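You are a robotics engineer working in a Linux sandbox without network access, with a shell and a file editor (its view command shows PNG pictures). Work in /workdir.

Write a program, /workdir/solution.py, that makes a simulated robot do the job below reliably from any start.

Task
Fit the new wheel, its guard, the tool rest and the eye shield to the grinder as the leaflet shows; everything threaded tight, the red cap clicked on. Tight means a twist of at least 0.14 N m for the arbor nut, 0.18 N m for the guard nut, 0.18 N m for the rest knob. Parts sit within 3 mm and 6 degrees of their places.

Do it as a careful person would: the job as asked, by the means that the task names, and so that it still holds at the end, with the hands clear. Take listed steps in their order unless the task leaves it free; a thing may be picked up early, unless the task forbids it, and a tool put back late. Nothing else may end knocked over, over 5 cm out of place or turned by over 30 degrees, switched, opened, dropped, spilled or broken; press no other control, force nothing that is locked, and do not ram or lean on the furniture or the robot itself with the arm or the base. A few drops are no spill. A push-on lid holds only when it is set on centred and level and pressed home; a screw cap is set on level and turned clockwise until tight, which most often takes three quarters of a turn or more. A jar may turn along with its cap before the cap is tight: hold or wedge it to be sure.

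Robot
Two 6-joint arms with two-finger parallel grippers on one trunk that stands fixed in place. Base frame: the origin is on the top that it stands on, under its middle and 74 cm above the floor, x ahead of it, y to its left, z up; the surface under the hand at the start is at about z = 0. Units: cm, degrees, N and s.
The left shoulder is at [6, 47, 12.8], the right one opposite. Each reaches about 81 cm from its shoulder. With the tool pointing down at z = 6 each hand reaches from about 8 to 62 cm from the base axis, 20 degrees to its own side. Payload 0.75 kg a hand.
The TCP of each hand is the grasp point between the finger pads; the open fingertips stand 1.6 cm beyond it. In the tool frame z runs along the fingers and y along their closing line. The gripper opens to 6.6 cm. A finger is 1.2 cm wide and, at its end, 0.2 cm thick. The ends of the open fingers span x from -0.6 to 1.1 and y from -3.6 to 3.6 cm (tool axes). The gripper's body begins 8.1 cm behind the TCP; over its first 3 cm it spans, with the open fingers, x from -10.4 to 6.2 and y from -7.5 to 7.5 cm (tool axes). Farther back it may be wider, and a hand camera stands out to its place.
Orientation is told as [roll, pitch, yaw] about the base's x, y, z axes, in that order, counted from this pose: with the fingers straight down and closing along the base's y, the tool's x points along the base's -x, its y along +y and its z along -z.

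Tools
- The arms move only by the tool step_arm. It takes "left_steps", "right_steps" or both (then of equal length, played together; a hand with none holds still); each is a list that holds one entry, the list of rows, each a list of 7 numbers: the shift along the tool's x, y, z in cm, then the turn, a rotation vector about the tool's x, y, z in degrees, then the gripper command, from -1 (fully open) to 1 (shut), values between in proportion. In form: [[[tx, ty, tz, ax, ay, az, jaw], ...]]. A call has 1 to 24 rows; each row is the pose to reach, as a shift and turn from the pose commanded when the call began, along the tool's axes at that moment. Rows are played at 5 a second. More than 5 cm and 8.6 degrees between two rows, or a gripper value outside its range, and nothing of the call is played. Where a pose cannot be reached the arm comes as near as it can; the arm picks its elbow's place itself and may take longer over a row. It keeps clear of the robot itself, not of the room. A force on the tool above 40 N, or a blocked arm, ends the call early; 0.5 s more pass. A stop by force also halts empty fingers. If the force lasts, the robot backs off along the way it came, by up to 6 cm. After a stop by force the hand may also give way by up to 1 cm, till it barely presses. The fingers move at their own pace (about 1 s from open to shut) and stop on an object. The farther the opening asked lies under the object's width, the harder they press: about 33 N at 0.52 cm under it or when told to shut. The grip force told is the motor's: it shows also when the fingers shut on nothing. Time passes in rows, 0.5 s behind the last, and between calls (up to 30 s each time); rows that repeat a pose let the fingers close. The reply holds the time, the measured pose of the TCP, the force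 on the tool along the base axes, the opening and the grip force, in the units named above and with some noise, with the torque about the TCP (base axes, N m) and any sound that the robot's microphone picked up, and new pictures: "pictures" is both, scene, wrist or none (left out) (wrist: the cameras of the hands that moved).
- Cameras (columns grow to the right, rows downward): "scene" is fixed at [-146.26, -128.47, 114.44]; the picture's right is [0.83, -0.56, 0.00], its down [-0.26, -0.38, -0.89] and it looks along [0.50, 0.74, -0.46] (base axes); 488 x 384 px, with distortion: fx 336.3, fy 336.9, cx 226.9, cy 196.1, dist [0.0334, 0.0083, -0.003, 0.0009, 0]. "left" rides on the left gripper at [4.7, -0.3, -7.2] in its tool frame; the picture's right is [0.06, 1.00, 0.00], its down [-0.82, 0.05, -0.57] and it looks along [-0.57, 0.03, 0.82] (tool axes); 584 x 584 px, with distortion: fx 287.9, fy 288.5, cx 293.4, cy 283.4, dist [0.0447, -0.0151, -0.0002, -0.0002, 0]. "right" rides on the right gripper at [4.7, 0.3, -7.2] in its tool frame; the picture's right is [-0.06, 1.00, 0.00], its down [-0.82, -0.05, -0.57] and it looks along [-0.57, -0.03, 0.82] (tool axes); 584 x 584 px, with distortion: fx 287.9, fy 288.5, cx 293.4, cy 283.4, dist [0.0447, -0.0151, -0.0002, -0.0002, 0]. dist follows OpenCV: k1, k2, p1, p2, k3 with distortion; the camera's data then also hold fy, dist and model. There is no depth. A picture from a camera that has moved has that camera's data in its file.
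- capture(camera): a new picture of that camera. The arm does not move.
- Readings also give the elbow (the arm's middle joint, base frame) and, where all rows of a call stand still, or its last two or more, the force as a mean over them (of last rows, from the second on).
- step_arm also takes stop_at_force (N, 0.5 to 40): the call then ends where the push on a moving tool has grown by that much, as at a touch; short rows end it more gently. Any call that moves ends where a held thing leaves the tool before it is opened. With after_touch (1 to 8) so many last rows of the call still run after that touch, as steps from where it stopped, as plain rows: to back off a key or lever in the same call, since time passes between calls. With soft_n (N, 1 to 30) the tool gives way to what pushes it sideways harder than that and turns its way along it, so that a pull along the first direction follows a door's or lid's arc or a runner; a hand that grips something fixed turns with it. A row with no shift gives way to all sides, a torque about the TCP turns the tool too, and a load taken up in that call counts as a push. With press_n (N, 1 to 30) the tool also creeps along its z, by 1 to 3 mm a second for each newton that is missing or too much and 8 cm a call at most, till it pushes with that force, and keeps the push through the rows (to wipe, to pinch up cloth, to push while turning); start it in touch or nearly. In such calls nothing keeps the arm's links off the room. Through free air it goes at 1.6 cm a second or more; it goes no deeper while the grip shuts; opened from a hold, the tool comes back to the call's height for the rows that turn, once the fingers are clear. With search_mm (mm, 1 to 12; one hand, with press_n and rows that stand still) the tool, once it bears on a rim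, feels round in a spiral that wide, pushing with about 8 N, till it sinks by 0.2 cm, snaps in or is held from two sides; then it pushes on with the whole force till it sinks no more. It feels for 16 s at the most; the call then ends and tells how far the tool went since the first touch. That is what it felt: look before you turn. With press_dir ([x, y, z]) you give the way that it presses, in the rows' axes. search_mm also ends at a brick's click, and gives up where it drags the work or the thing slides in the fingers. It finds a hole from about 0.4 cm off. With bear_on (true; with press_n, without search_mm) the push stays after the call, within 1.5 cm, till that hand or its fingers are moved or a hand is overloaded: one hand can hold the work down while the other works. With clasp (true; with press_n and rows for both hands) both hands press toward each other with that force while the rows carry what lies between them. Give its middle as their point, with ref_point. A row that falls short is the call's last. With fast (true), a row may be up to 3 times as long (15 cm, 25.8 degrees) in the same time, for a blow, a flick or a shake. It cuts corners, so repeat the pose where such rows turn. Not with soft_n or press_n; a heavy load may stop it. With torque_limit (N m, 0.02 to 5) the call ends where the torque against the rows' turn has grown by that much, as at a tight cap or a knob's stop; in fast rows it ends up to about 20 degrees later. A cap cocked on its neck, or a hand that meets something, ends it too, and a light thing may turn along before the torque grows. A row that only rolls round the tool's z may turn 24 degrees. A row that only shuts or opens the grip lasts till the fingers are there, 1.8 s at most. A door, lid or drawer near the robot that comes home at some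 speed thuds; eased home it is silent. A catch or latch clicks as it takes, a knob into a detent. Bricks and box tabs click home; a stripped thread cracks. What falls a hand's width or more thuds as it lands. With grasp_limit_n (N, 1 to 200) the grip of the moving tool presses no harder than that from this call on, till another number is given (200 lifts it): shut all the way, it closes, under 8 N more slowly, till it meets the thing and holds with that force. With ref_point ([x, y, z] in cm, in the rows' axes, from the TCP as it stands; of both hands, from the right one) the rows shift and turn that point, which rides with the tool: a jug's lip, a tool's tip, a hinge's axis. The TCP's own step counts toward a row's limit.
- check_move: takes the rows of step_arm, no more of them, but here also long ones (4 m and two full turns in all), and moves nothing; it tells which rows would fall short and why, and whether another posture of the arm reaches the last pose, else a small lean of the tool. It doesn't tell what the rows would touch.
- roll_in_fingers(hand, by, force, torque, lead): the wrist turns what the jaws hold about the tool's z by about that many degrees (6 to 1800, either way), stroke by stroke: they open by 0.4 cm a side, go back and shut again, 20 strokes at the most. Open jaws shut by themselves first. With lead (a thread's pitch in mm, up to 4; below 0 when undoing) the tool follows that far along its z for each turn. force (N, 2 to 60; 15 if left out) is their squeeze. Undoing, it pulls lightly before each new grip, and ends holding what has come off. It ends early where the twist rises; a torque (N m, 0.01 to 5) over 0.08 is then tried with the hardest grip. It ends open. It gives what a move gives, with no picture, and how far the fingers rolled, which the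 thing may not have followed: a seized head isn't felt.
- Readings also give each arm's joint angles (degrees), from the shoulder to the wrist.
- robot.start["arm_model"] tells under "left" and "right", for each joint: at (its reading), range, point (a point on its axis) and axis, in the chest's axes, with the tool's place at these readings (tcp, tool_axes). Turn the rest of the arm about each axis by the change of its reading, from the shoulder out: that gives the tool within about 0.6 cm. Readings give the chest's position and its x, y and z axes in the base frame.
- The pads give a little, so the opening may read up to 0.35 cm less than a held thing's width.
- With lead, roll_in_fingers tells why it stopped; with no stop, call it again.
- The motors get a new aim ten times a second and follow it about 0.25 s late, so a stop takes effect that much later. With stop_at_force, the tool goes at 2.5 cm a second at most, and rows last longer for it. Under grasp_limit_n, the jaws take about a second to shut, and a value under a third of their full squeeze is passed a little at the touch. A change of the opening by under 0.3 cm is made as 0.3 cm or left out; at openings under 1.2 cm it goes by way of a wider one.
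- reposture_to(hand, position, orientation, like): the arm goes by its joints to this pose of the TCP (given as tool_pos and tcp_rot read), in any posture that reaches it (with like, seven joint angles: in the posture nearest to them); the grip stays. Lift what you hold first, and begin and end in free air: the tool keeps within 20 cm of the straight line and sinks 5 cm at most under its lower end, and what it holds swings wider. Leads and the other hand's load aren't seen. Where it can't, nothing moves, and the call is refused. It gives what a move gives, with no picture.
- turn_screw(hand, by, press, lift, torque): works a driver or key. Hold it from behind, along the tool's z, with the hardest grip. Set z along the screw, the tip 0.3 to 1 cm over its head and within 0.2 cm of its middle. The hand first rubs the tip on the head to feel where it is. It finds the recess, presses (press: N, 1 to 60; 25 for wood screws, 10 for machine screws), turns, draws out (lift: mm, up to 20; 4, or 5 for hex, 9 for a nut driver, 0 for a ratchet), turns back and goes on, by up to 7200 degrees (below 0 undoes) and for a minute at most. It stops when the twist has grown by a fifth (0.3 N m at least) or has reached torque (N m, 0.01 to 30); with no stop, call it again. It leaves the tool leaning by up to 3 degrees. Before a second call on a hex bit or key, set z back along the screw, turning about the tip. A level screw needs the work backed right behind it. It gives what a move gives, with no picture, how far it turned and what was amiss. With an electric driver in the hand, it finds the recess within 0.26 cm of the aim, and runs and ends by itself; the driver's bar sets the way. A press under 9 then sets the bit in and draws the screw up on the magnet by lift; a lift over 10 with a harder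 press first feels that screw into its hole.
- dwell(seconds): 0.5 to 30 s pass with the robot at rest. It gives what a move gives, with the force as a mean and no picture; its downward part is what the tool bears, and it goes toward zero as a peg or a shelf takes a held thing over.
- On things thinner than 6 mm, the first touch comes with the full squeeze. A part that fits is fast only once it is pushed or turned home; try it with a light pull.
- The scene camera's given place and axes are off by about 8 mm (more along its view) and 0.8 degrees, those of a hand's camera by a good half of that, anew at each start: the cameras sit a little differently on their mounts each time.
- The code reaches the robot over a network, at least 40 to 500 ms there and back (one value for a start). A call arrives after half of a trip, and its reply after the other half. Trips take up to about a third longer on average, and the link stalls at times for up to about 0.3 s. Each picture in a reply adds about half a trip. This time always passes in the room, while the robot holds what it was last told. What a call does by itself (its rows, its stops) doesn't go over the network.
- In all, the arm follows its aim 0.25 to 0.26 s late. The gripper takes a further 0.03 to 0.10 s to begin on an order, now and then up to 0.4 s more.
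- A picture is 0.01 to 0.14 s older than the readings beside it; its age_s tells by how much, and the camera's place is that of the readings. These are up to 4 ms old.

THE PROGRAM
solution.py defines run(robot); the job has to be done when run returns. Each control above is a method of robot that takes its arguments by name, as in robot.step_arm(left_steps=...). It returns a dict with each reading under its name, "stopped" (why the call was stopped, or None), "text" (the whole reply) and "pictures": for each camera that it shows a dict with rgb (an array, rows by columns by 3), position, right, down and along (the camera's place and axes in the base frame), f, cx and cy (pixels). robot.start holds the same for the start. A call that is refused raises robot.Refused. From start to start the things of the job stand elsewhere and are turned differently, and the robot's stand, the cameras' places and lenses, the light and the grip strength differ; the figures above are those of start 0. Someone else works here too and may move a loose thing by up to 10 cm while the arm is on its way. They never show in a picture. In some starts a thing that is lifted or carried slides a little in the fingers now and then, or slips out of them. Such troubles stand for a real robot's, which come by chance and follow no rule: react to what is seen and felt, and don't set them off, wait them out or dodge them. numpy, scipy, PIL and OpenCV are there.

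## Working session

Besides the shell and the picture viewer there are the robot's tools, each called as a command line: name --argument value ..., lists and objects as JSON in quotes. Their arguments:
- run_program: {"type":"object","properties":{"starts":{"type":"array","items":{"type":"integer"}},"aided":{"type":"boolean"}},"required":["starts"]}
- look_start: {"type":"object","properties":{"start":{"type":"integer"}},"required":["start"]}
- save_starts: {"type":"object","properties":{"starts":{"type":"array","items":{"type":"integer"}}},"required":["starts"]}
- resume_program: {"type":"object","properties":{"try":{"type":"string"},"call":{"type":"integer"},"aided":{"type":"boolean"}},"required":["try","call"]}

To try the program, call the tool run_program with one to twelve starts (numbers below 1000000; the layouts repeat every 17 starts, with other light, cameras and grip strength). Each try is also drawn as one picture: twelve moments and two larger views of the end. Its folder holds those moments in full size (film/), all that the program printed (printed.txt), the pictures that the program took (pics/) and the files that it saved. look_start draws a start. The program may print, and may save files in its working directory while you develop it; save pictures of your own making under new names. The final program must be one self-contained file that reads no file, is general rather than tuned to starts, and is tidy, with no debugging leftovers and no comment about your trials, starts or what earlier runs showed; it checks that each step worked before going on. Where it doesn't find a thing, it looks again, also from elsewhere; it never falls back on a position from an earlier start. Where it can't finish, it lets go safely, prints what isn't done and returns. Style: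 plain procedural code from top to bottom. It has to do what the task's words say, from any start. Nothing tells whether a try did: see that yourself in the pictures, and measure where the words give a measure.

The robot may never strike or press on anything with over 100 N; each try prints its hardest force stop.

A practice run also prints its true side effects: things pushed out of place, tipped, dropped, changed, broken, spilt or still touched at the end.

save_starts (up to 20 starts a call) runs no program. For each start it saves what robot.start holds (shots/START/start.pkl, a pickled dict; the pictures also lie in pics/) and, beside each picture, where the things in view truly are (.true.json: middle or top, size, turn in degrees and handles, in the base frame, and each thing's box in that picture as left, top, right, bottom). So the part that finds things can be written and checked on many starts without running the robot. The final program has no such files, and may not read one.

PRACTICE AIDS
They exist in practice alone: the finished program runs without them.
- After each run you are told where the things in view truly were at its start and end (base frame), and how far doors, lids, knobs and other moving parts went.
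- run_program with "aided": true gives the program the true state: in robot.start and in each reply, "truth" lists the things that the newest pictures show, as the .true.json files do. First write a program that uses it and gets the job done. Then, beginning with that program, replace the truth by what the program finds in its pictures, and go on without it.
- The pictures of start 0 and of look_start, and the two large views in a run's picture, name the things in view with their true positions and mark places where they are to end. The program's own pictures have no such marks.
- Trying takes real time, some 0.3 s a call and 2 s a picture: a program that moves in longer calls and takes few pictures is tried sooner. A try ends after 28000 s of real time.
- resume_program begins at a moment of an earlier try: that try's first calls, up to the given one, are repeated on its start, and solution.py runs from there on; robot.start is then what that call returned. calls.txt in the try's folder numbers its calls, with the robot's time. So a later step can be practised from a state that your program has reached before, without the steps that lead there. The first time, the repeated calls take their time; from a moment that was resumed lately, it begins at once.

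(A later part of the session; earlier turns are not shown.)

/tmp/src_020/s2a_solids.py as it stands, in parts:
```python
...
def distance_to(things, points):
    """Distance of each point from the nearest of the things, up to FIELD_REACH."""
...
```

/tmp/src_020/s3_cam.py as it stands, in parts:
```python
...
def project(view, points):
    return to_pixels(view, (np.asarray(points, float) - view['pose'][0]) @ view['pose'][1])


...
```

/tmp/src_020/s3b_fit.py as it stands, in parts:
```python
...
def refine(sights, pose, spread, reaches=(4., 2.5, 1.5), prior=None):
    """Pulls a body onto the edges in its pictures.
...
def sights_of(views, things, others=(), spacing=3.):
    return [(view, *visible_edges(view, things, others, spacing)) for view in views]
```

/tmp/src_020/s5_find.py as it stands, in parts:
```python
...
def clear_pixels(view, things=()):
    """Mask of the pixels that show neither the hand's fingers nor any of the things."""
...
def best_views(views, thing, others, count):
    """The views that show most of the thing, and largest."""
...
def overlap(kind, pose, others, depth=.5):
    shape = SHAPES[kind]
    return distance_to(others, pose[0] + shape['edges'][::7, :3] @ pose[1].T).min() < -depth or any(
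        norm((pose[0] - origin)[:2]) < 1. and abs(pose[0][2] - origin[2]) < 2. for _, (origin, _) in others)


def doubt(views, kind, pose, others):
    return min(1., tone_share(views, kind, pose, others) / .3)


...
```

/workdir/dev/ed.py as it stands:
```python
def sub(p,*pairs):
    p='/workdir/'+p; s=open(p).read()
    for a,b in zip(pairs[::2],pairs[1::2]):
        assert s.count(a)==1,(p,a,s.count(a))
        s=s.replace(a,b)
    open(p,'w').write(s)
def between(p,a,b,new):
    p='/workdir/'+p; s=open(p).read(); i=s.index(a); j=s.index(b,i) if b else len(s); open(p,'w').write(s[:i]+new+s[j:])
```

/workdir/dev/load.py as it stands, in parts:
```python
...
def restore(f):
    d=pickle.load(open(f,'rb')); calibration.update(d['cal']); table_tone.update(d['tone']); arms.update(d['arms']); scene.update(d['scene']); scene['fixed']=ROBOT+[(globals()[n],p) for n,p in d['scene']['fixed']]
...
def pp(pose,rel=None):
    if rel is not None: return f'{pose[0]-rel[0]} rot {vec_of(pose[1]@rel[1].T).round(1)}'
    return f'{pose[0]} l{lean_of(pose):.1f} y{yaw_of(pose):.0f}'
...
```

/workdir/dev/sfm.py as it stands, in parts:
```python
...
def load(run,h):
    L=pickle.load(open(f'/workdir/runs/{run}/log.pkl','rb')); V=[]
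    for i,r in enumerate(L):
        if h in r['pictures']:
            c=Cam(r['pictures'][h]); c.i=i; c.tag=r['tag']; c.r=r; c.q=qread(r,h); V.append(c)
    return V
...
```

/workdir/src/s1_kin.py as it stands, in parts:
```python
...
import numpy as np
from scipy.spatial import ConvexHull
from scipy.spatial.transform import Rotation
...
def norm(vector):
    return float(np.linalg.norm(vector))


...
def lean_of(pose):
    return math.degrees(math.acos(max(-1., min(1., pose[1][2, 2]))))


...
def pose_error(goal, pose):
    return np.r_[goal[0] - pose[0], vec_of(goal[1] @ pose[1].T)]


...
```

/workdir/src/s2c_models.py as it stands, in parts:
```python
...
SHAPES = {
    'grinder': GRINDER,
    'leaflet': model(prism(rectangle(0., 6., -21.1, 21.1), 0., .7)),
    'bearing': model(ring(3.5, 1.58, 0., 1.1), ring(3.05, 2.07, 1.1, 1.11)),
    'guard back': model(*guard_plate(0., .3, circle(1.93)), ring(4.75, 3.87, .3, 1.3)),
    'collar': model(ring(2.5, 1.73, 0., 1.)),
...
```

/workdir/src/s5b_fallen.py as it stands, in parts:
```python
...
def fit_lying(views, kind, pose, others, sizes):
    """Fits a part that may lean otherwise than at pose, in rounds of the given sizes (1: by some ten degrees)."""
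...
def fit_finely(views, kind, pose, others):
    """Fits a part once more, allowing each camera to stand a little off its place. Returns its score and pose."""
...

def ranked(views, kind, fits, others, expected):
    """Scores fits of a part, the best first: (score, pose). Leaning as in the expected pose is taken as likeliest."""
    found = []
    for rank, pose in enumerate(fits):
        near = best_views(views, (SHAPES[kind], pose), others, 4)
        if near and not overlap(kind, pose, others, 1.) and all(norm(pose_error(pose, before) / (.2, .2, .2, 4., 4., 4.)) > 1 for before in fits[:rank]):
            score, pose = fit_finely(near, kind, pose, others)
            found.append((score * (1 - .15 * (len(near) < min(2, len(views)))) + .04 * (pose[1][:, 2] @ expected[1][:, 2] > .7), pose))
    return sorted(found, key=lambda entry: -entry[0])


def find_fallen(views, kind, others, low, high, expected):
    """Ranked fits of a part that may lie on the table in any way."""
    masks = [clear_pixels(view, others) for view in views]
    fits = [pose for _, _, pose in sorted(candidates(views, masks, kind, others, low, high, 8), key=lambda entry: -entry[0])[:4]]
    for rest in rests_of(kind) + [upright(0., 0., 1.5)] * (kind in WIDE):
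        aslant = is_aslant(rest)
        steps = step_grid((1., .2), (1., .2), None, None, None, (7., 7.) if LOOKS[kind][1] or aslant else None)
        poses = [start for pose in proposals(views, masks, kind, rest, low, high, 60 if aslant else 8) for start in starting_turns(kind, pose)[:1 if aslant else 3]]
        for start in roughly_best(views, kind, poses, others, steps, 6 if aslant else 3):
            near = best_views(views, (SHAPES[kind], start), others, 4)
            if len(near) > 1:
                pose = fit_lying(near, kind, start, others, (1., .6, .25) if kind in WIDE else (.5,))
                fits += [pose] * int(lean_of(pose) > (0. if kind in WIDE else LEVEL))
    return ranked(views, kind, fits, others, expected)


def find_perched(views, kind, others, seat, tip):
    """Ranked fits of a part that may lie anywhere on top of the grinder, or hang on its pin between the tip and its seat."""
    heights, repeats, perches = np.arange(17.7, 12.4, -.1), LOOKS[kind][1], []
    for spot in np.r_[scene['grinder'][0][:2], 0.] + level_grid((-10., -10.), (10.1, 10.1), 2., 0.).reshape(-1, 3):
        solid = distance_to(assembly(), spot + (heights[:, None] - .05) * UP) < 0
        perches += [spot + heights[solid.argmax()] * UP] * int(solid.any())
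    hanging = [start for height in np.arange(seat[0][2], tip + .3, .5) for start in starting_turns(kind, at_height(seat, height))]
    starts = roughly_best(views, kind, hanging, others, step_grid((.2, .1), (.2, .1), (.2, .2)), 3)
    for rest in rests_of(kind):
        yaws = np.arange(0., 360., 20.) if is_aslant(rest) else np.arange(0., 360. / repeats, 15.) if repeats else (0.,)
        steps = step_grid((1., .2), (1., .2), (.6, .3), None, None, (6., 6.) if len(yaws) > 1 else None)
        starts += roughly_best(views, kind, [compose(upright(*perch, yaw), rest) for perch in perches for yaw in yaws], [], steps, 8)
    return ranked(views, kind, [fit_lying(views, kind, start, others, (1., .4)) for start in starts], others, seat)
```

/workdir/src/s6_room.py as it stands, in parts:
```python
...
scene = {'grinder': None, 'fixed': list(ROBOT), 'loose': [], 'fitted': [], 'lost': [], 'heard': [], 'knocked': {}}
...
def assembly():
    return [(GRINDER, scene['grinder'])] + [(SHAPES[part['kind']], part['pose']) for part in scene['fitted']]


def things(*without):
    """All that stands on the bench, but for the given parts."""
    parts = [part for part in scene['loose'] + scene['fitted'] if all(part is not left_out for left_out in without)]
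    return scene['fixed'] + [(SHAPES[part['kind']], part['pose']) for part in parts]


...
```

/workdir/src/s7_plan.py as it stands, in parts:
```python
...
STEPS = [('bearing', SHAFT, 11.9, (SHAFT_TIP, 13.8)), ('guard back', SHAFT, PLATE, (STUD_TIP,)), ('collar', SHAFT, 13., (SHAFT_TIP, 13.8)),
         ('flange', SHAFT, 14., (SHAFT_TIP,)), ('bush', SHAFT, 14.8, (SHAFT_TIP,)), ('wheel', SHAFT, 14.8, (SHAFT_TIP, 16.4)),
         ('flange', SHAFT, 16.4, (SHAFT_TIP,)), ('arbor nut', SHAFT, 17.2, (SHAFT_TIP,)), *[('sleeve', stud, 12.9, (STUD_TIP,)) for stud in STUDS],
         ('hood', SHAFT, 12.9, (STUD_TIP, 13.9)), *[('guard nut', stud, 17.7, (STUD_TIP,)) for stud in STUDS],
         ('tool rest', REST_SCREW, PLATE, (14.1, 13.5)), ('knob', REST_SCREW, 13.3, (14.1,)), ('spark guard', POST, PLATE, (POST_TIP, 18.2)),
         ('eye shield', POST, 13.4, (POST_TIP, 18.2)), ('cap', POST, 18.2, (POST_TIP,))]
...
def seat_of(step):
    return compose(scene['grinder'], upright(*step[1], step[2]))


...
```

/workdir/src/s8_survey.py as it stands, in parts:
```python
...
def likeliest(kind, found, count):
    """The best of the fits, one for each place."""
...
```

```bash
cd /workdir; cat > /tmp/e4.py <<'E'
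exec(open('/workdir/dev/ed.py').read())
sub('src/s5_find.py',"        norm((pose[0] - origin)[:2]) < 1. and abs(pose[0][2] - origin[2]) < 2. for","        norm((pose[0] - origin)[:2]) < 1. and abs(pose[0][2] - origin[2]) < 2. for")
between('src/s5b_fallen.py','def ranked','def find_fallen','')
sub('src/s5b_fallen.py','''    """Ranked fits of a part that may lie on the table in any way."""
    masks = [clear_pixels(view, others) for view in views]
''','''    """Fits of a part that may lie on the table in any way, the best first: (score, pose). Leaning as in the expected pose is taken as likeliest."""
    masks, found = [clear_pixels(view, others) for view in views], []
''','''    return ranked(views, kind, fits, others, expected)

''','''    for rank, pose in enumerate(fits):
        near = best_views(views, (SHAPES[kind], pose), others, 4)
        if near and not overlap(kind, pose, others, 1.) and all(norm(pose_error(pose, before) / (.2, .2, .2, 4., 4., 4.)) > 1 for before in fits[:rank]):
            score, pose = fit_finely(near, kind, pose, others)
            found.append((score * (1 - .15 * (len(near) < min(2, len(views)))) + .04 * (pose[1][:, 2] @ expected[1][:, 2] > .7), pose))
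    return sorted(found, key=lambda entry: -entry[0])


def perch_score(views, known, kind, pose, others):
    """How well those edges of a part agree that don't run along the known ones (a tree of pixels for each view), if it can lie so."""
    thing, sights = (SHAPES[kind], pose), []
    for (view, points, tangents), tree in zip(sights_of(views, [thing], others, 2.), known):
        new = tree.query(project(view, points))[0] > 2.
        sights.append((view, points[new], tangents[new]))
    shown = sum(len(sight[1]) for sight in sights) / (1 + sum(len(sight[1]) for sight in sights_of(views, [thing], [], 2.)))
    gap = distance_to(others, pose[0] + SHAPES[kind]['edges'][::3, :3] @ pose[1].T).min()
    agreement = refine(sights, pose, np.full(6, .01), (1.5,))[1] * min(1., shown / .5)
    return agreement * doubt(views, kind, pose, others) - .4 * max(0., abs(gap) - .3) - .002 * min(lean_of(pose), 20.)

''','''    """Ranked fits of a part that may lie anywhere on top of the grinder, or hang on its pin between the tip and its seat."""
''','''    """Fits of a part that may lie anywhere on top of the grinder, or hang on its pin between the tip and its seat; the best first."""
''','''    return ranked(views, kind, [fit_lying(views, kind, start, others, (1., .4)) for start in starts], others, seat)
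''','''    known = [KDTree(project(view, points)) for view, points, _ in sights_of(views, assembly(), [], 2.)]
    fits = [fit_lying(views, kind, start, others, sizes) for start in starts for sizes in ((.2,), (1., .4))]
    return sorted(((perch_score(views, known, kind, pose, others), pose) for pose in fits), key=lambda entry: -entry[0])
''')
sub('src/s1_kin.py','import ConvexHull','import ConvexHull, KDTree')
E
python /tmp/e4.py; cat > /tmp/t12.py <<'E'
exec(open('/workdir/dev/load.py').read())
f=sorted(glob.glob(f'runs/{sys.argv[1]}/seen*.pkl')); done=set()
for g in f:
    d=pickle.load(open(g,'rb')); restore(f'runs/{sys.argv[1]}/after0.pkl'); scene['fitted']=d['fitted']; scene['loose']=[]
    key=d['kind'],len(d['fitted'])
    if key in done or len(d['fitted'])%2!=int(sys.argv[2]): continue
    done.add(key); step=STEPS[len(d['fitted'])]; t=time.time()
    r=find_perched(d['views'],d['kind'],things(),seat_of(step),step[3][0]); 
    ok=lambda p:norm(p[0]-d['pose'][0])<.35 and lean_of(p)<6
    print(d['kind'],'true',[round(float(s),2) for s,p in r if ok(p)][:1],'near',[(round(float(s),2),pp(p,d['pose'])) for s,p in r if not ok(p) and norm(p[0]-d['pose'][0])<2.5][:1],'false',[(round(float(s),2),pp(p)) for s,p in r if norm(p[0]-d['pose'][0])>2.5][:1],round(time.time()-t),flush=True)
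E
export OMP_NUM_THREADS=1; timeout 570 python /tmp/t12.py 020_start12 0 > /tmp/o1 & timeout 570 python /tmp/t12.py 020_start15 1 > /tmp/o2; wait; cat /tmp/o1 /tmp/o2
```

```text
bearing true [0.49] near [(0.3, '[0.04 0.02 0.61] rot [  -1.     4.1 -156. ]')] false [(0.79, '[42.28  3.5  17.89] l10.2 y0')] 11
collar true [0.63] near [(0.6, '[-0.26  0.07  0.01] rot [ -23.7   11.3 -153.9]')] false [(0.48, '[34.77  3.03 17.93] l2.0 y0')] 10
bush true [0.78] near [(0.37, '[0.04 0.29 0.61] rot [-2.8  1.3 84. ]')] false [(-0.01, '[31.61  8.69 12.49] l2.7 y-0')] 9
flange true [0.77] near [(0.74, '[ 0.   -0.01  0.66] rot [ 145.5 -105.9    2.1]')] false [(0.88, '[27.75  9.25 19.89] l72.0 y175')] 15
sleeve true [0.82] near [(0.51, '[0.02 0.09 0.78] rot [  2.4   1.  -72. ]')] false [(0.39, '[30.13 -0.86 17.82] l85.9 y141')] 9
sleeve true [0.76] near [(0.49, '[ 0.05 -0.01  0.74] rot [  3.1  -2.3 -48. ]')] false [(0.68, '[30.94 10.48 12.92] l0.7 y0')] 9
guard nut true [0.84] near [(0.45, '[-0.92 -0.41  0.41] rot [ -63.4    7.  -111.1]')] false [(0.39, '[44.99  4.11 18.69] l162.0 y-1')] 8
guard nut true [0.79] near [(0.38, '[0.54 0.1  2.15] rot [ -87.9 -135.1   24.5]')] false [(0.22, '[25.1  -2.51 13.91] l177.9 y-0')] 8
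knob true [0.74] near [(0.57, '[1.34 0.41 1.55] rot [-31.8 -95.6  51.5]')] false [(0.61, '[28.21  6.59 15.26] l127.7 y59')] 18
eye shield true [0.7] near [(0.53, '[-0.03  0.15  0.64] rot [-1.2  0.3  0.6]')] false [(0.29, '[40.53 -2.49 18.35] l90.7 y-150')] 40
guard back true [0.65] near [(0.36, '[-0.   -0.01  0.31] rot [-179.9    0.     0.7]')] false [] 127
flange true [0.5] near [(0.51, '[-0.01 -0.    0.68] rot [-164.1  -73.3   -0.8]')] false [(0.49, '[35.8  -9.68 15.72] l82.4 y-74')] 11
wheel true [0.64] near [(0.25, '[ 0.14 -0.56 -0.5 ] rot [-1.8  2.  47.8]')] false [(0.23, '[41.16 -6.52 12.79] l10.9 y-0')] 5
arbor nut true [0.64] near [(0.53, '[-0.22  0.45 -0.26] rot [  1.2   2.3 -90.1]')] false [(0.76, '[36.85 -9.24 14.76] l65.0 y23')] 5
sleeve true [0.81] near [(0.57, '[-0.08  0.05 -0.43] rot [ 4.5  3.  35.8]')] false [(0.37, '[47.58 -2.47 15.85] l4.2 y-0')] 7
hood true [0.58] near [] false [(0.23, '[42.58 -6.22 16.99] l3.0 y142')] 99
guard nut true [0.78] near [(0.51, '[ 0.31  0.3  -0.29] rot [ 2.3 -1.7 12. ]')] false [(0.46, '[48.35 -1.21 19.8 ] l151.8 y3')] 6
tool rest true [0.75] near [(0.59, '[0.05 0.16 0.62] rot [ 2.2 -0.6  0.3]')] false [(-0.0, '[42.95 -7.27 17.13] l1.7 y-15')] 35
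spark guard true [0.7] near [(0.41, '[-0.19  0.18  0.67] rot [1.7 0.4 0.8]')] false [(0.66, '[46.    0.9  17.64] l5.0 y-15')] 41
cap true [0.76] near [(0.57, '[ 0.03 -0.05  1.26] rot [-152.5   87.9    8. ]')] false [(0.32, '[33.69  2.22 14.08] l1.5 y0')] 8
```

```bash
cd /workdir; ls; wc -l src/*; cat dev/build.sh; cat src/s5b_fallen*
```

```text
__pycache__
dev
pics
runs
shots
solution.py
src
start0
   174 src/s1_kin.py
   139 src/s2a_solids.py
    23 src/s2b_hand.py
    76 src/s2c_models.py
    60 src/s3_cam.py
   151 src/s3b_fit.py
   138 src/s4_cal.py
   219 src/s5_find.py
   109 src/s5b_fallen.py
   177 src/s6_room.py
   159 src/s6b_move.py
   206 src/s7_plan.py
    94 src/s7b_right.py
   135 src/s8_survey.py
   312 src/s9_handle.py
   251 src/t1_job.py
  2423 total
#!/bin/sh
# usage: build.sh [extra files...]  -> solution.py
cd /workdir; cat src/[st]*.py "$@" > solution.py; python -m py_compile solution.py


# ----------------------------------------------------------------------------- finding a part that has fallen

REVERSIBLE = ('bearing', 'collar', 'bush', 'wheel', 'arbor nut', 'sleeve')


def rests_of(kind):
    """The poses in which a part can lie on the table, its centre of weight over the origin."""
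    shape, repeats = SHAPES[kind], LOOKS[kind][1]
    centre, faces, rests, downs = weight_centre(shape), ConvexHull(corners_of(*shape['solids'])).equations, [], []
    heights = -(faces[:, :3] @ centre + faces[:, 3])
    for index in np.argsort(heights)[:(heights < heights.min() + 2.5).sum()]:
        down, height = faces[index, :3], heights[index]
        same = any(abs(down[2] - before[2]) < .1 if repeats != 1 else down @ before > .96 for before in downs)
        if (faces[:, :3] @ (centre + height * down) + faces[:, 3]).max() < (.05 if kind == 'knob' else .003) and not same and not (kind in REVERSIBLE and down[2] > .9):
            downs.append(down)
            axes = rot_y(math.degrees(math.acos(np.clip(-down[2], -1, 1)))) @ rot_z(-heading(down))
            rests.append((height * UP - axes @ centre, axes))
    return rests


def ways_about(kind, pose, shift, rise, lean, turn):
    """The steps by which a part that lies somewhere may be off, turning about its centre of weight."""
    lever = -pose[1] @ weight_centre(SHAPES[kind])
    return np.vstack([np.diag([shift, shift, rise, 0., 0., 0.])[:3], [np.r_[np.radians(np.cross(axis, lever)), axis] for axis in np.diag([lean, lean, turn])]])


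def fit_lying(views, kind, pose, others, sizes):
    """Fits a part that may lean otherwise than at pose, in rounds of the given sizes (1: by some ten degrees)."""
    shape, turn = SHAPES[kind], 8. * (LOOKS[kind][1] > 0 or is_aslant(pose))
    for size in sizes:
        ways = ways_about(kind, pose, .6 * size, (1. if kind in WIDE else .2) * size, 10. * size, turn)
        pose = home_in(sights_of(views, [(shape, pose)], others, 5. if kind in WIDE else 2.5), pose, ways)
    return refine(sights_of(views, [(shape, pose)], others, 2.), pose, ways, (2.5, 1.5))[0]


def fit_finely(views, kind, pose, others):
    """Fits a part once more, allowing each camera to stand a little off its place. Returns its score and pose."""
    shape, views, free = SHAPES[kind], [dict(view) for view in views], 1. * (lean_of(pose) > 0)
    ways = ways_about(kind, pose, .1, .1 * free, 3. * free, 4. * (LOOKS[kind][1] > 0 or is_aslant(pose)))
    for reach in (.3, .1):
        for view in views:
            sights, across = sights_of([view], [(shape, pose)], others, 2.), np.linalg.svd([pose[0] - view['pose'][0]])[2][1:]
            steps = np.c_[step_grid((reach, .05), (reach, .05))[:, :2] @ across, np.zeros((round(40 * reach + 1) ** 2, 3))]
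            view['pose'] = shifted(view['pose'], pose[0] - search(sights, pose, steps)[0])
        pose, agreement, _ = refine(sights_of(views, [(shape, pose)], others, 2.), pose, ways, (2., 1.5))
    corners = pose[0] + corners_of(*shape['solids']) @ pose[1].T
    afloat = min(corners[:, 2].min(), distance_to(others, corners).min()) * (kind not in WIDE)
    return agreement * doubt(views, kind, pose, others) - max(0., -.3 - corners[:, 2].min(), .4 * (afloat - .3) * free) - .02 * free, pose


def roughly_best(views, kind, poses, others, steps, count):
    """The poses that fit best, each after the best of some steps."""
    rough = []
    for pose in poses:
        scores = edge_scores(sights_of(views, [(SHAPES[kind], pose)], others, 4.), pose, steps, 1.5)
        rough.append((scores.max(), moved(pose, steps[scores.argmax()])))
    return [pose for _, pose in sorted(rough, key=lambda entry: -entry[0])[:count]]


def find_fallen(views, kind, others, low, high, expected):
    """Fits of a part that may lie on the table in any way, the best first: (score, pose). Leaning as in the expected pose is taken as likeliest."""
    masks, found = [clear_pixels(view, others) for view in views], []
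    fits = [pose for _, _, pose in sorted(candidates(views, masks, kind, others, low, high, 8), key=lambda entry: -entry[0])[:4]]
    for rest in rests_of(kind) + [upright(0., 0., 1.5)] * (kind in WIDE):
        aslant = is_aslant(rest)
        steps = step_grid((1., .2), (1., .2), None, None, None, (7., 7.) if LOOKS[kind][1] or aslant else None)
        poses = [start for pose in proposals(views, masks, kind, rest, low, high, 60 if aslant else 8) for start in starting_turns(kind, pose)[:1 if aslant else 3]]
        for start in roughly_best(views, kind, poses, others, steps, 6 if aslant else 3):
            near = best_views(views, (SHAPES[kind], start), others, 4)
            if len(near) > 1:
                pose = fit_lying(near, kind, start, others, (1., .6, .25) if kind in WIDE else (.5,))
                fits += [pose] * int(lean_of(pose) > (0. if kind in WIDE else LEVEL))
    for rank, pose in enumerate(fits):
        near = best_views(views, (SHAPES[kind], pose), others, 4)
        if near and not overlap(kind, pose, others, 1.) and all(norm(pose_error(pose, before) / (.2, .2, .2, 4., 4., 4.)) > 1 for before in fits[:rank]):
            score, pose = fit_finely(near, kind, pose, others)
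            found.append((score * (1 - .15 * (len(near) < min(2, len(views)))) + .04 * (pose[1][:, 2] @ expected[1][:, 2] > .7), pose))
    return sorted(found, key=lambda entry: -entry[0])


def perch_score(views, known, kind, pose, others):
    """How well those edges of a part agree that don't run along the known ones (a tree of pixels for each view), if it can lie so."""
    thing, sights = (SHAPES[kind], pose), []
    for (view, points, tangents), tree in zip(sights_of(views, [thing], others, 2.), known):
        new = tree.query(project(view, points))[0] > 2.
        sights.append((view, points[new], tangents[new]))
    shown = sum(len(sight[1]) for sight in sights) / (1 + sum(len(sight[1]) for sight in sights_of(views, [thing], [], 2.)))
    gap = distance_to(others, pose[0] + SHAPES[kind]['edges'][::3, :3] @ pose[1].T).min()
    agreement = refine(sights, pose, np.full(6, .01), (1.5,))[1] * min(1., shown / .5)
    return agreement * doubt(views, kind, pose, others) - .4 * max(0., abs(gap) - .3) - .002 * min(lean_of(pose), 20.)


def find_perched(views, kind, others, seat, tip):
    """Fits of a part that may lie anywhere on top of the grinder, or hang on its pin between the tip and its seat; the best first."""
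    heights, repeats, perches = np.arange(17.7, 12.4, -.1), LOOKS[kind][1], []
    for spot in np.r_[scene['grinder'][0][:2], 0.] + level_grid((-10., -10.), (10.1, 10.1), 2., 0.).reshape(-1, 3):
        solid = distance_to(assembly(), spot + (heights[:, None] - .05) * UP) < 0
        perches += [spot + heights[solid.argmax()] * UP] * int(solid.any())
    hanging = [start for height in np.arange(seat[0][2], tip + .3, .5) for start in starting_turns(kind, at_height(seat, height))]
    starts = roughly_best(views, kind, hanging, others, step_grid((.2, .1), (.2, .1), (.2, .2)), 3)
    for rest in rests_of(kind):
        yaws = np.arange(0., 360., 20.) if is_aslant(rest) else np.arange(0., 360. / repeats, 15.) if repeats else (0.,)
        steps = step_grid((1., .2), (1., .2), (.6, .3), None, None, (6., 6.) if len(yaws) > 1 else None)
        starts += roughly_best(views, kind, [compose(upright(*perch, yaw), rest) for perch in perches for yaw in yaws], [], steps, 8)
    known = [KDTree(project(view, points)) for view, points, _ in sights_of(views, assembly(), [], 2.)]
    fits = [fit_lying(views, kind, start, others, sizes) for start in starts for sizes in ((.2,), (1., .4))]
    return sorted(((perch_score(views, known, kind, pose, others), pose) for pose in fits), key=lambda entry: -entry[0])
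```

```bash
cd /workdir; cat src/t1_job*; cat dev/drop2.py; cat /tmp/t12.py
```

```text
def start_thread(robot, hand, step, seat, radius):
    """Sets the held nut on the tip of its thread. Returns whether it bears on it, centred and level."""
    arm, tip = arms[hand], step[3][0]
    sink(robot, hand, seat, tip + .45, .3, 0.)
    reply = arm['part'] and sink(robot, hand, seat, tip - .35, .05, .8 * radius, still=1, pictures='wrist')
    if not arm['part'] or measure_held(robot, hand, reply)[0] < SEEN:
        return False
    highest = tip + (.2 if step[0] == 'arbor nut' else .08)
    return norm((held_pose(hand)[0] - seat[0])[:2]) < .2 and height_of(hand) < highest and lean_of(held_pose(hand)) < 4.


def nut_tool(hand, seat, level, angle, aside=0.):
    """The tool's pose round a nut that stands at a level on its pin: turned by an angle, and set a little aside."""
    position, axes = about(seat[0], compose(at_height(seat, level), arms[hand]['grasp']['pose']), angle)
    return position + aside * np.cross(axes[:, 1], UP), axes


def screw_down(robot, hand, step, seat):
    """Turns the nut down its thread, stroke by stroke, and lets go. Returns whether it got to its seat.

    The last strokes are short and each takes another grip. The twist that ends a stroke is raised step by
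    step, so that the nut is known to bear more than is asked even where the fingers slip on it.
    """
    arm, kind, centre, part = arms[hand], step[0], seat[0], arms[hand]['part']
    (pitch, twist), opening = THREADS[kind], arm['grasp']['width'] + 2 * THREAD_GAP
    park(robot, other(hand))
    first, last = swing(hand, centre, nut_tool(hand, seat, centre[2], 0.), opening, things())
    say('swing', first, last)  # DBG
    level, angle, felt, finishing, proving, unseen = step[3][0] - .15, 0., 0., 0, 0, 0
    tool = tool_for(hand, at_height(seat, level - .15))
    for stroke in range(90):
        turn, limit = max(last - angle, -40. if felt else -75. if finishing else -360.), max(twist + .01, felt + .06)
        path = arc(hand, centre, tool, turn, min(-pitch * turn / 360, level - centre[2]))
        reply = play(robot, with_jaws(hand, 0., commands_for(hand, path, True)), torque_limit=limit)
        halted, slipped = 'torque' in (reply['stopped'] or ''), not arm['part']
        if slipped:
            scene['lost'].pop()
        middle = (first + last) / 2
        reached = middle + wrap(heading(tool_pose(hand)[1][:, 1]) - heading(nut_tool(hand, seat, level, middle)[1][:, 1]))
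        level = max(centre[2], level - pitch * (angle - reached) / 360)
        say(' turned', stroke, round(level - centre[2], 2), round(angle), round(reached), round(limit, 2), 'HALT' * halted, forces(hand), truth(kind, centre))  # DBG
        angle = first - max(0., first - last - 75.) * (.38 * finishing % 1.)
        aside = (0., -.2, .2)[finishing % 3]
        looks = stroke % 4 == 0 or halted and not felt or slipped or unseen
        back = arc(hand, centre, nut_tool(hand, seat, level, reached, aside), angle - reached, 0.)
        reply = play(robot, with_jaws(hand, opening, commands_for(hand, back)), **({'still': 1, 'pictures': 'wrist'} if looks else {}))
        arm['part'] = part
        if looks:
            pose, agreement = inspect(robot, hand, kind, at_height(seat, level), reply)
            say(' nut', round(agreement, 2), pp(pose, seat))  # DBG
            level = np.clip(pose[0][2], centre[2], step[3][0]) if agreement > SEEN else level
            unseen = unseen + 1 if slipped and agreement < SEEN else 0
        tool = nut_tool(hand, seat, level, angle, aside)
        felt = limit if halted and level < centre[2] + .28 else felt
        finishing += felt > 0 or level < centre[2] + .05
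        proving += felt > twist
        if felt > twist + .12 or proving > 7 or finishing >= 36 or unseen > 1:
            break
        if norm(tool_pose(hand)[0] - tool[0]) > .2:
            say('  mend', tool_pose(hand)[0] - tool[0])  # DBG
            glide(robot, hand, [tool], .2)
    let_go(robot, hand, THREAD_GAP)
    if unseen > 1 and not felt:
        scene['lost'].append((kind, seat))
        return False
    scene['fitted'].append({'kind': kind, 'pose': seat, 'fast': felt > twist})
    return True


def press_home(robot, hand, step, seat, radius):
    """Pushes the held cap onto the post till it clicks. Returns whether it has."""
    scene['heard'].clear()
    sink(robot, hand, seat, step[3][0] + .45, .3, 0.)
    for depth, share in ((.45, 1.), (.9, .5), (1.3, 0.), (1.7, 0.), (2., 0.)):
        if arms[hand]['part'] and not scene['heard']:
            sink(robot, hand, seat, step[3][0] - depth, .06, share * radius)
            say('  cap', truth('cap'))  # DBG
    return bool(scene['heard'])


# ----------------------------------------------------------------------------- the job

def is_seated(kind, pose, seat):
    off, turns = pose_error(pose, seat), LOOKS[kind][1] == 1
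    askew = math.degrees(math.acos(min(1., pose[1][:, 2] @ seat[1][:, 2]))) > 4.5 or turns and abs(off[5]) > 15.
    return norm(off[:2]) < .3 and off[2] > -.3 and highest_hole(kind, pose) < seat[0][2] + .25 and not askew


def search_grinder(robot, step):
    """Looks for a step's part on top of the grinder. Returns whether it is found."""
    kind, views = step[0], look_around(robot, scene['grinder'][0], True, 18.5)
    for view in views:
        anchor(view, [])
    found = find_perched(views, kind, things(), seat_of(step), step[3][0]) if views else []
    searched(kind, seat_of(step)[0], views, found, seat_of(step))  # DBG
    scene['loose'] += [{'kind': kind, 'pose': pose, 'checked': True} for score, pose in found[:1] if score > FOUND]
    return bool(found) and found[0][0] > FOUND


def find_lost(robot, step=None):
    """Looks for what has moved or slipped: on the table, and then on the grinder if it fell near that."""
    while scene['lost']:
        kind, pose = scene['lost'].pop()
        if search_near(robot, kind, pose):
            continue
        if kind == 'block':
            scene['loose'].append({'kind': kind, 'pose': pose})
        elif step and pose[0][2] > 11. and norm((pose[0] - scene['grinder'][0])[:2]) < 22.:
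            search_grinder(robot, step)


def fit_held(robot, hand, step, seat):
    """Sets the held part on its pin, lets go and looks at it. Returns whether it sits in its place.

    A part that sticks halfway down is let go now and then, as its own weight may seat it.
    """
    arm, kind, part = arms[hand], step[0], arms[hand]['part']
    set_on = start_thread if kind in THREADS else press_home if kind == 'cap' else lower
    for attempt in range(6):
        aimed = aim(robot, hand, step, seat)
        if arm['part'] and not aimed:
            break
        down = aimed and set_on(robot, hand, step, seat, .11 + .025 * attempt)
        say('down', down)  # DBG
        if arm['part'] and not down and (attempt % 3 < 2 or highest_hole(kind, held_pose(hand)) > step[3][0] - 1.):
            continue
        if down and kind in THREADS:
            return screw_down(robot, hand, step, seat)
        if not arm['part']:
            scene['lost'].pop()
        reply = let_go(robot, hand, still=2, pictures='wrist')
        pose, agreement = inspect(robot, hand, kind, at_height(seat, step[3][0]) if kind in THREADS else seat, reply)
        say('seen', round(agreement, 2), pp(pose, seat), truth(kind, seat[0]))  # DBG
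        if kind not in THREADS and (is_seated(kind, pose, seat) if agreement > SEEN and not (down and kind == 'cap') else down):
            scene['fitted'].append({'kind': kind, 'pose': seat, 'fast': down or kind != 'cap'})
            return True
        if agreement > SEEN and norm((pose[0] - seat[0])[:2]) < .6:
            glide(robot, hand, [backed(compose(pose, arm['grasp']['pose']), 2.2)], .7)
            if grip(robot, hand, part, arm['grasp'], pose) and kind in THREADS:
                return screw_down(robot, hand, step, seat)
            if arm['part']:
                continue
            let_go(robot, hand)
        scene['lost'].append((kind, seat))
        return False
    if arm['part']:
        glide(robot, hand, [shifted(tool_pose(hand), max(step[3][0] + 2.5 - height_of(hand), .5) * UP)], .4)
    return False


def do_step(robot, step):
    """Fetches a part and fits it, finding it again if it has moved or slipped. Returns whether it is fitted."""
    kind = step[0]
    failed_picks.clear()
    for _ in range(12):
        find_lost(robot, step)
        if all(part['kind'] != kind for part in scene['loose']) and not search_bench(robot, kind):
            return False
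        parts = [part for part in scene['loose'] if part['kind'] == kind]
        for part in parts:
            if kind not in THREADS and kind != 'cap' and is_seated(kind, part['pose'], seat_of(step)):
                forget(part)
                scene['fitted'].append({'kind': kind, 'pose': seat_of(step), 'fast': True})
                return True
        parts = [part for part in parts if part['pose'][0][2] > 11.] or parts
        move = plan_move(step, [part for part in parts if not has_fallen(part)])
        if move['cost'] == math.inf:
            move = cheapest(plan_righting(part) for part in parts if has_fallen(part))
            failed_picks.extend((move['hand'], compose(move[end], move['grasp']['pose'])) for end in ('stand', 'to') if end in move)
        if move['cost'] == math.inf:
            say('no plan')  # DBG
            return False
        hand = move['hand']
        say('=====', kind, round(move['cost'], 2), hand, move['grasp']['tilt'], pp(move['stand']), move.get('staged', ''), round(time.time() - T0), round(time.process_time()))  # DBG
        park(robot, other(hand))
        if not pick_up(robot, move):
            continue
        say('picked', forces(hand), pp(arms[hand]['hold'], invert(move['grasp']['pose'])))  # DBG
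        seat = seat_of(step)[0], move['to'][1]
        if move.get('staged'):
            put_down(robot, hand, move['to'], invert(arms[hand]['hold']))
        elif bring(robot, hand, step, seat) and fit_held(robot, hand, step, seat):
            return True
        elif not arms[hand]['part'] and not scene['lost']:
            return False
        if arms[hand]['part'] and not set_aside(robot, hand) and arms[hand]['part']:
            return False
    return False


def put_back(robot, kind, home):
    """Returns a thing that a falling part may have knocked away to its place. Returns whether it stands there."""
    for _ in range(5):
        last = [part['pose'] for part in scene['loose'] if part['kind'] == kind] + [pose for _, pose in scene['lost']] + [home]
        scene.update(loose=[part for part in scene['loose'] if part['kind'] != kind], lost=[])
        if not search_near(robot, kind, last[0]) and not search_bench(robot, kind):
            return False
        part = scene['loose'][-1]
        grasps, obstacles = grasps_of(kind), things(part)
        if has_fallen(part):
            move = plan_righting(part)
        elif norm((part['pose'][0] - home[0])[:2]) < 3.:
            return True
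        else:
            move = cheapest(best_move(hand, part, grasps, picks(hand, kind, stands_of(kind, home), grasps, obstacles), obstacles) for hand in HANDS)
        if move['cost'] == math.inf:
            return False
        say('===== back', kind, round(move['cost'], 2), move['hand'], pp(move['stand']), pp(move['to']))  # DBG
        park(robot, other(move['hand']))
        if pick_up(robot, move):
            put_down(robot, move['hand'], move['to'], invert(arms[move['hand']]['hold']))
        clear_hands(robot)
    return False


def look_over(robot):
    """Calibrates the arms and finds the grinder and its parts, in up to three rounds. Returns whether that worked."""
    for _ in range(3):
        views = survey(robot)
        if calibrate(views) and learn_scene(views):
            return True
    return False


def clear_hands(robot):
    for hand in HANDS:
        if arms[hand]['part']:
            set_aside(robot, hand)
    for hand in HANDS:
        park(robot, hand)


def run(robot):
    robot = Spy(robot)  # DBG
    note(robot.start)
    for hand in HANDS:
        settle_command(robot, hand)
    done = 0
    if look_over(robot):
        clear_hands(robot)
        started(robot)  # DBG
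        while done < len(STEPS) and do_step(robot, STEPS[done]):
            finished(done)  # DBG
            done += 1
        clear_hands(robot)
    undone = [kind + ' may be out of place' for kind, home in scene['knocked'].items() if not put_back(robot, kind, home)]
    undone += [part['kind'] + ' may be loose' for part in scene['fitted'] if not part['fast']] + [step[0] for step in STEPS[done:]]
    clear_hands(robot)
    savecalls(); dump('end'); say('END', done, undone, round(time.time() - T0))  # DBG
    print('Not done: ' + ', '.join(undone) + '.' if undone else 'All parts are fitted.')


real_bring=bring; DROPS=[]; RNG=np.random.default_rng(int(os.getcwd().split('start')[-1].split('_')[0])+500)
def bring(robot,hand,step,seat):
    if step in DROPS or len([d for d in DROPS if d=='x'])>=6 or time.time()-T0>5200: return real_bring(robot,hand,step,seat)
    DROPS.append(step)
    if RNG.random()>(.05 if step[0] in WIDE else .36): return real_bring(robot,hand,step,seat)
    if arms[hand]['unsure']: settle_command(robot,hand)
    goal=inverse(hand,tool_for(hand,at_height(seat,max(step[3][0]+2.7,19.8))))
    corners=goal is not None and route(hand,joints(hand),goal,things()+arm_things(other(hand)))
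    if not corners: return real_bring(robot,hand,step,seat)
    DROPS.append('x'); path=paced(hand,corners)
    far=np.array([norm((compose(forward(hand,q),arms[hand]['hold'])[0]-seat[0])[:2]) for q in path])
    want=0. if step[0] in WIDE else RNG.choice([0.,2.,4.,6.,8.,11.,15.],p=[.12,.2,.2,.18,.12,.1,.08]); k=int(np.argmax(far<=want+.5)) if want else len(path)-1
    play(robot,{hand:commands_for(hand,path[:k+1])})
    if arms[hand]['part']:
        say('#### drop',step[0],round(far[k],1)); w=arms[hand]['grasp']['width']; lose_part(hand); play(robot,with_jaws(hand,min(OPEN,w+.7)),still=3)
    return False
exec(open('/workdir/dev/load.py').read())
f=sorted(glob.glob(f'runs/{sys.argv[1]}/seen*.pkl')); done=set()
for g in f:
    d=pickle.load(open(g,'rb')); restore(f'runs/{sys.argv[1]}/after0.pkl'); scene['fitted']=d['fitted']; scene['loose']=[]
    key=d['kind'],len(d['fitted'])
    if key in done or len(d['fitted'])%2!=int(sys.argv[2]): continue
    done.add(key); step=STEPS[len(d['fitted'])]; t=time.time()
    r=find_perched(d['views'],d['kind'],things(),seat_of(step),step[3][0]); 
    ok=lambda p:norm(p[0]-d['pose'][0])<.35 and lean_of(p)<6
    print(d['kind'],'true',[round(float(s),2) for s,p in r if ok(p)][:1],'near',[(round(float(s),2),pp(p,d['pose'])) for s,p in r if not ok(p) and norm(p[0]-d['pose'][0])<2.5][:1],'false',[(round(float(s),2),pp(p)) for s,p in r if norm(p[0]-d['pose'][0])>2.5][:1],round(time.time()-t),flush=True)
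```

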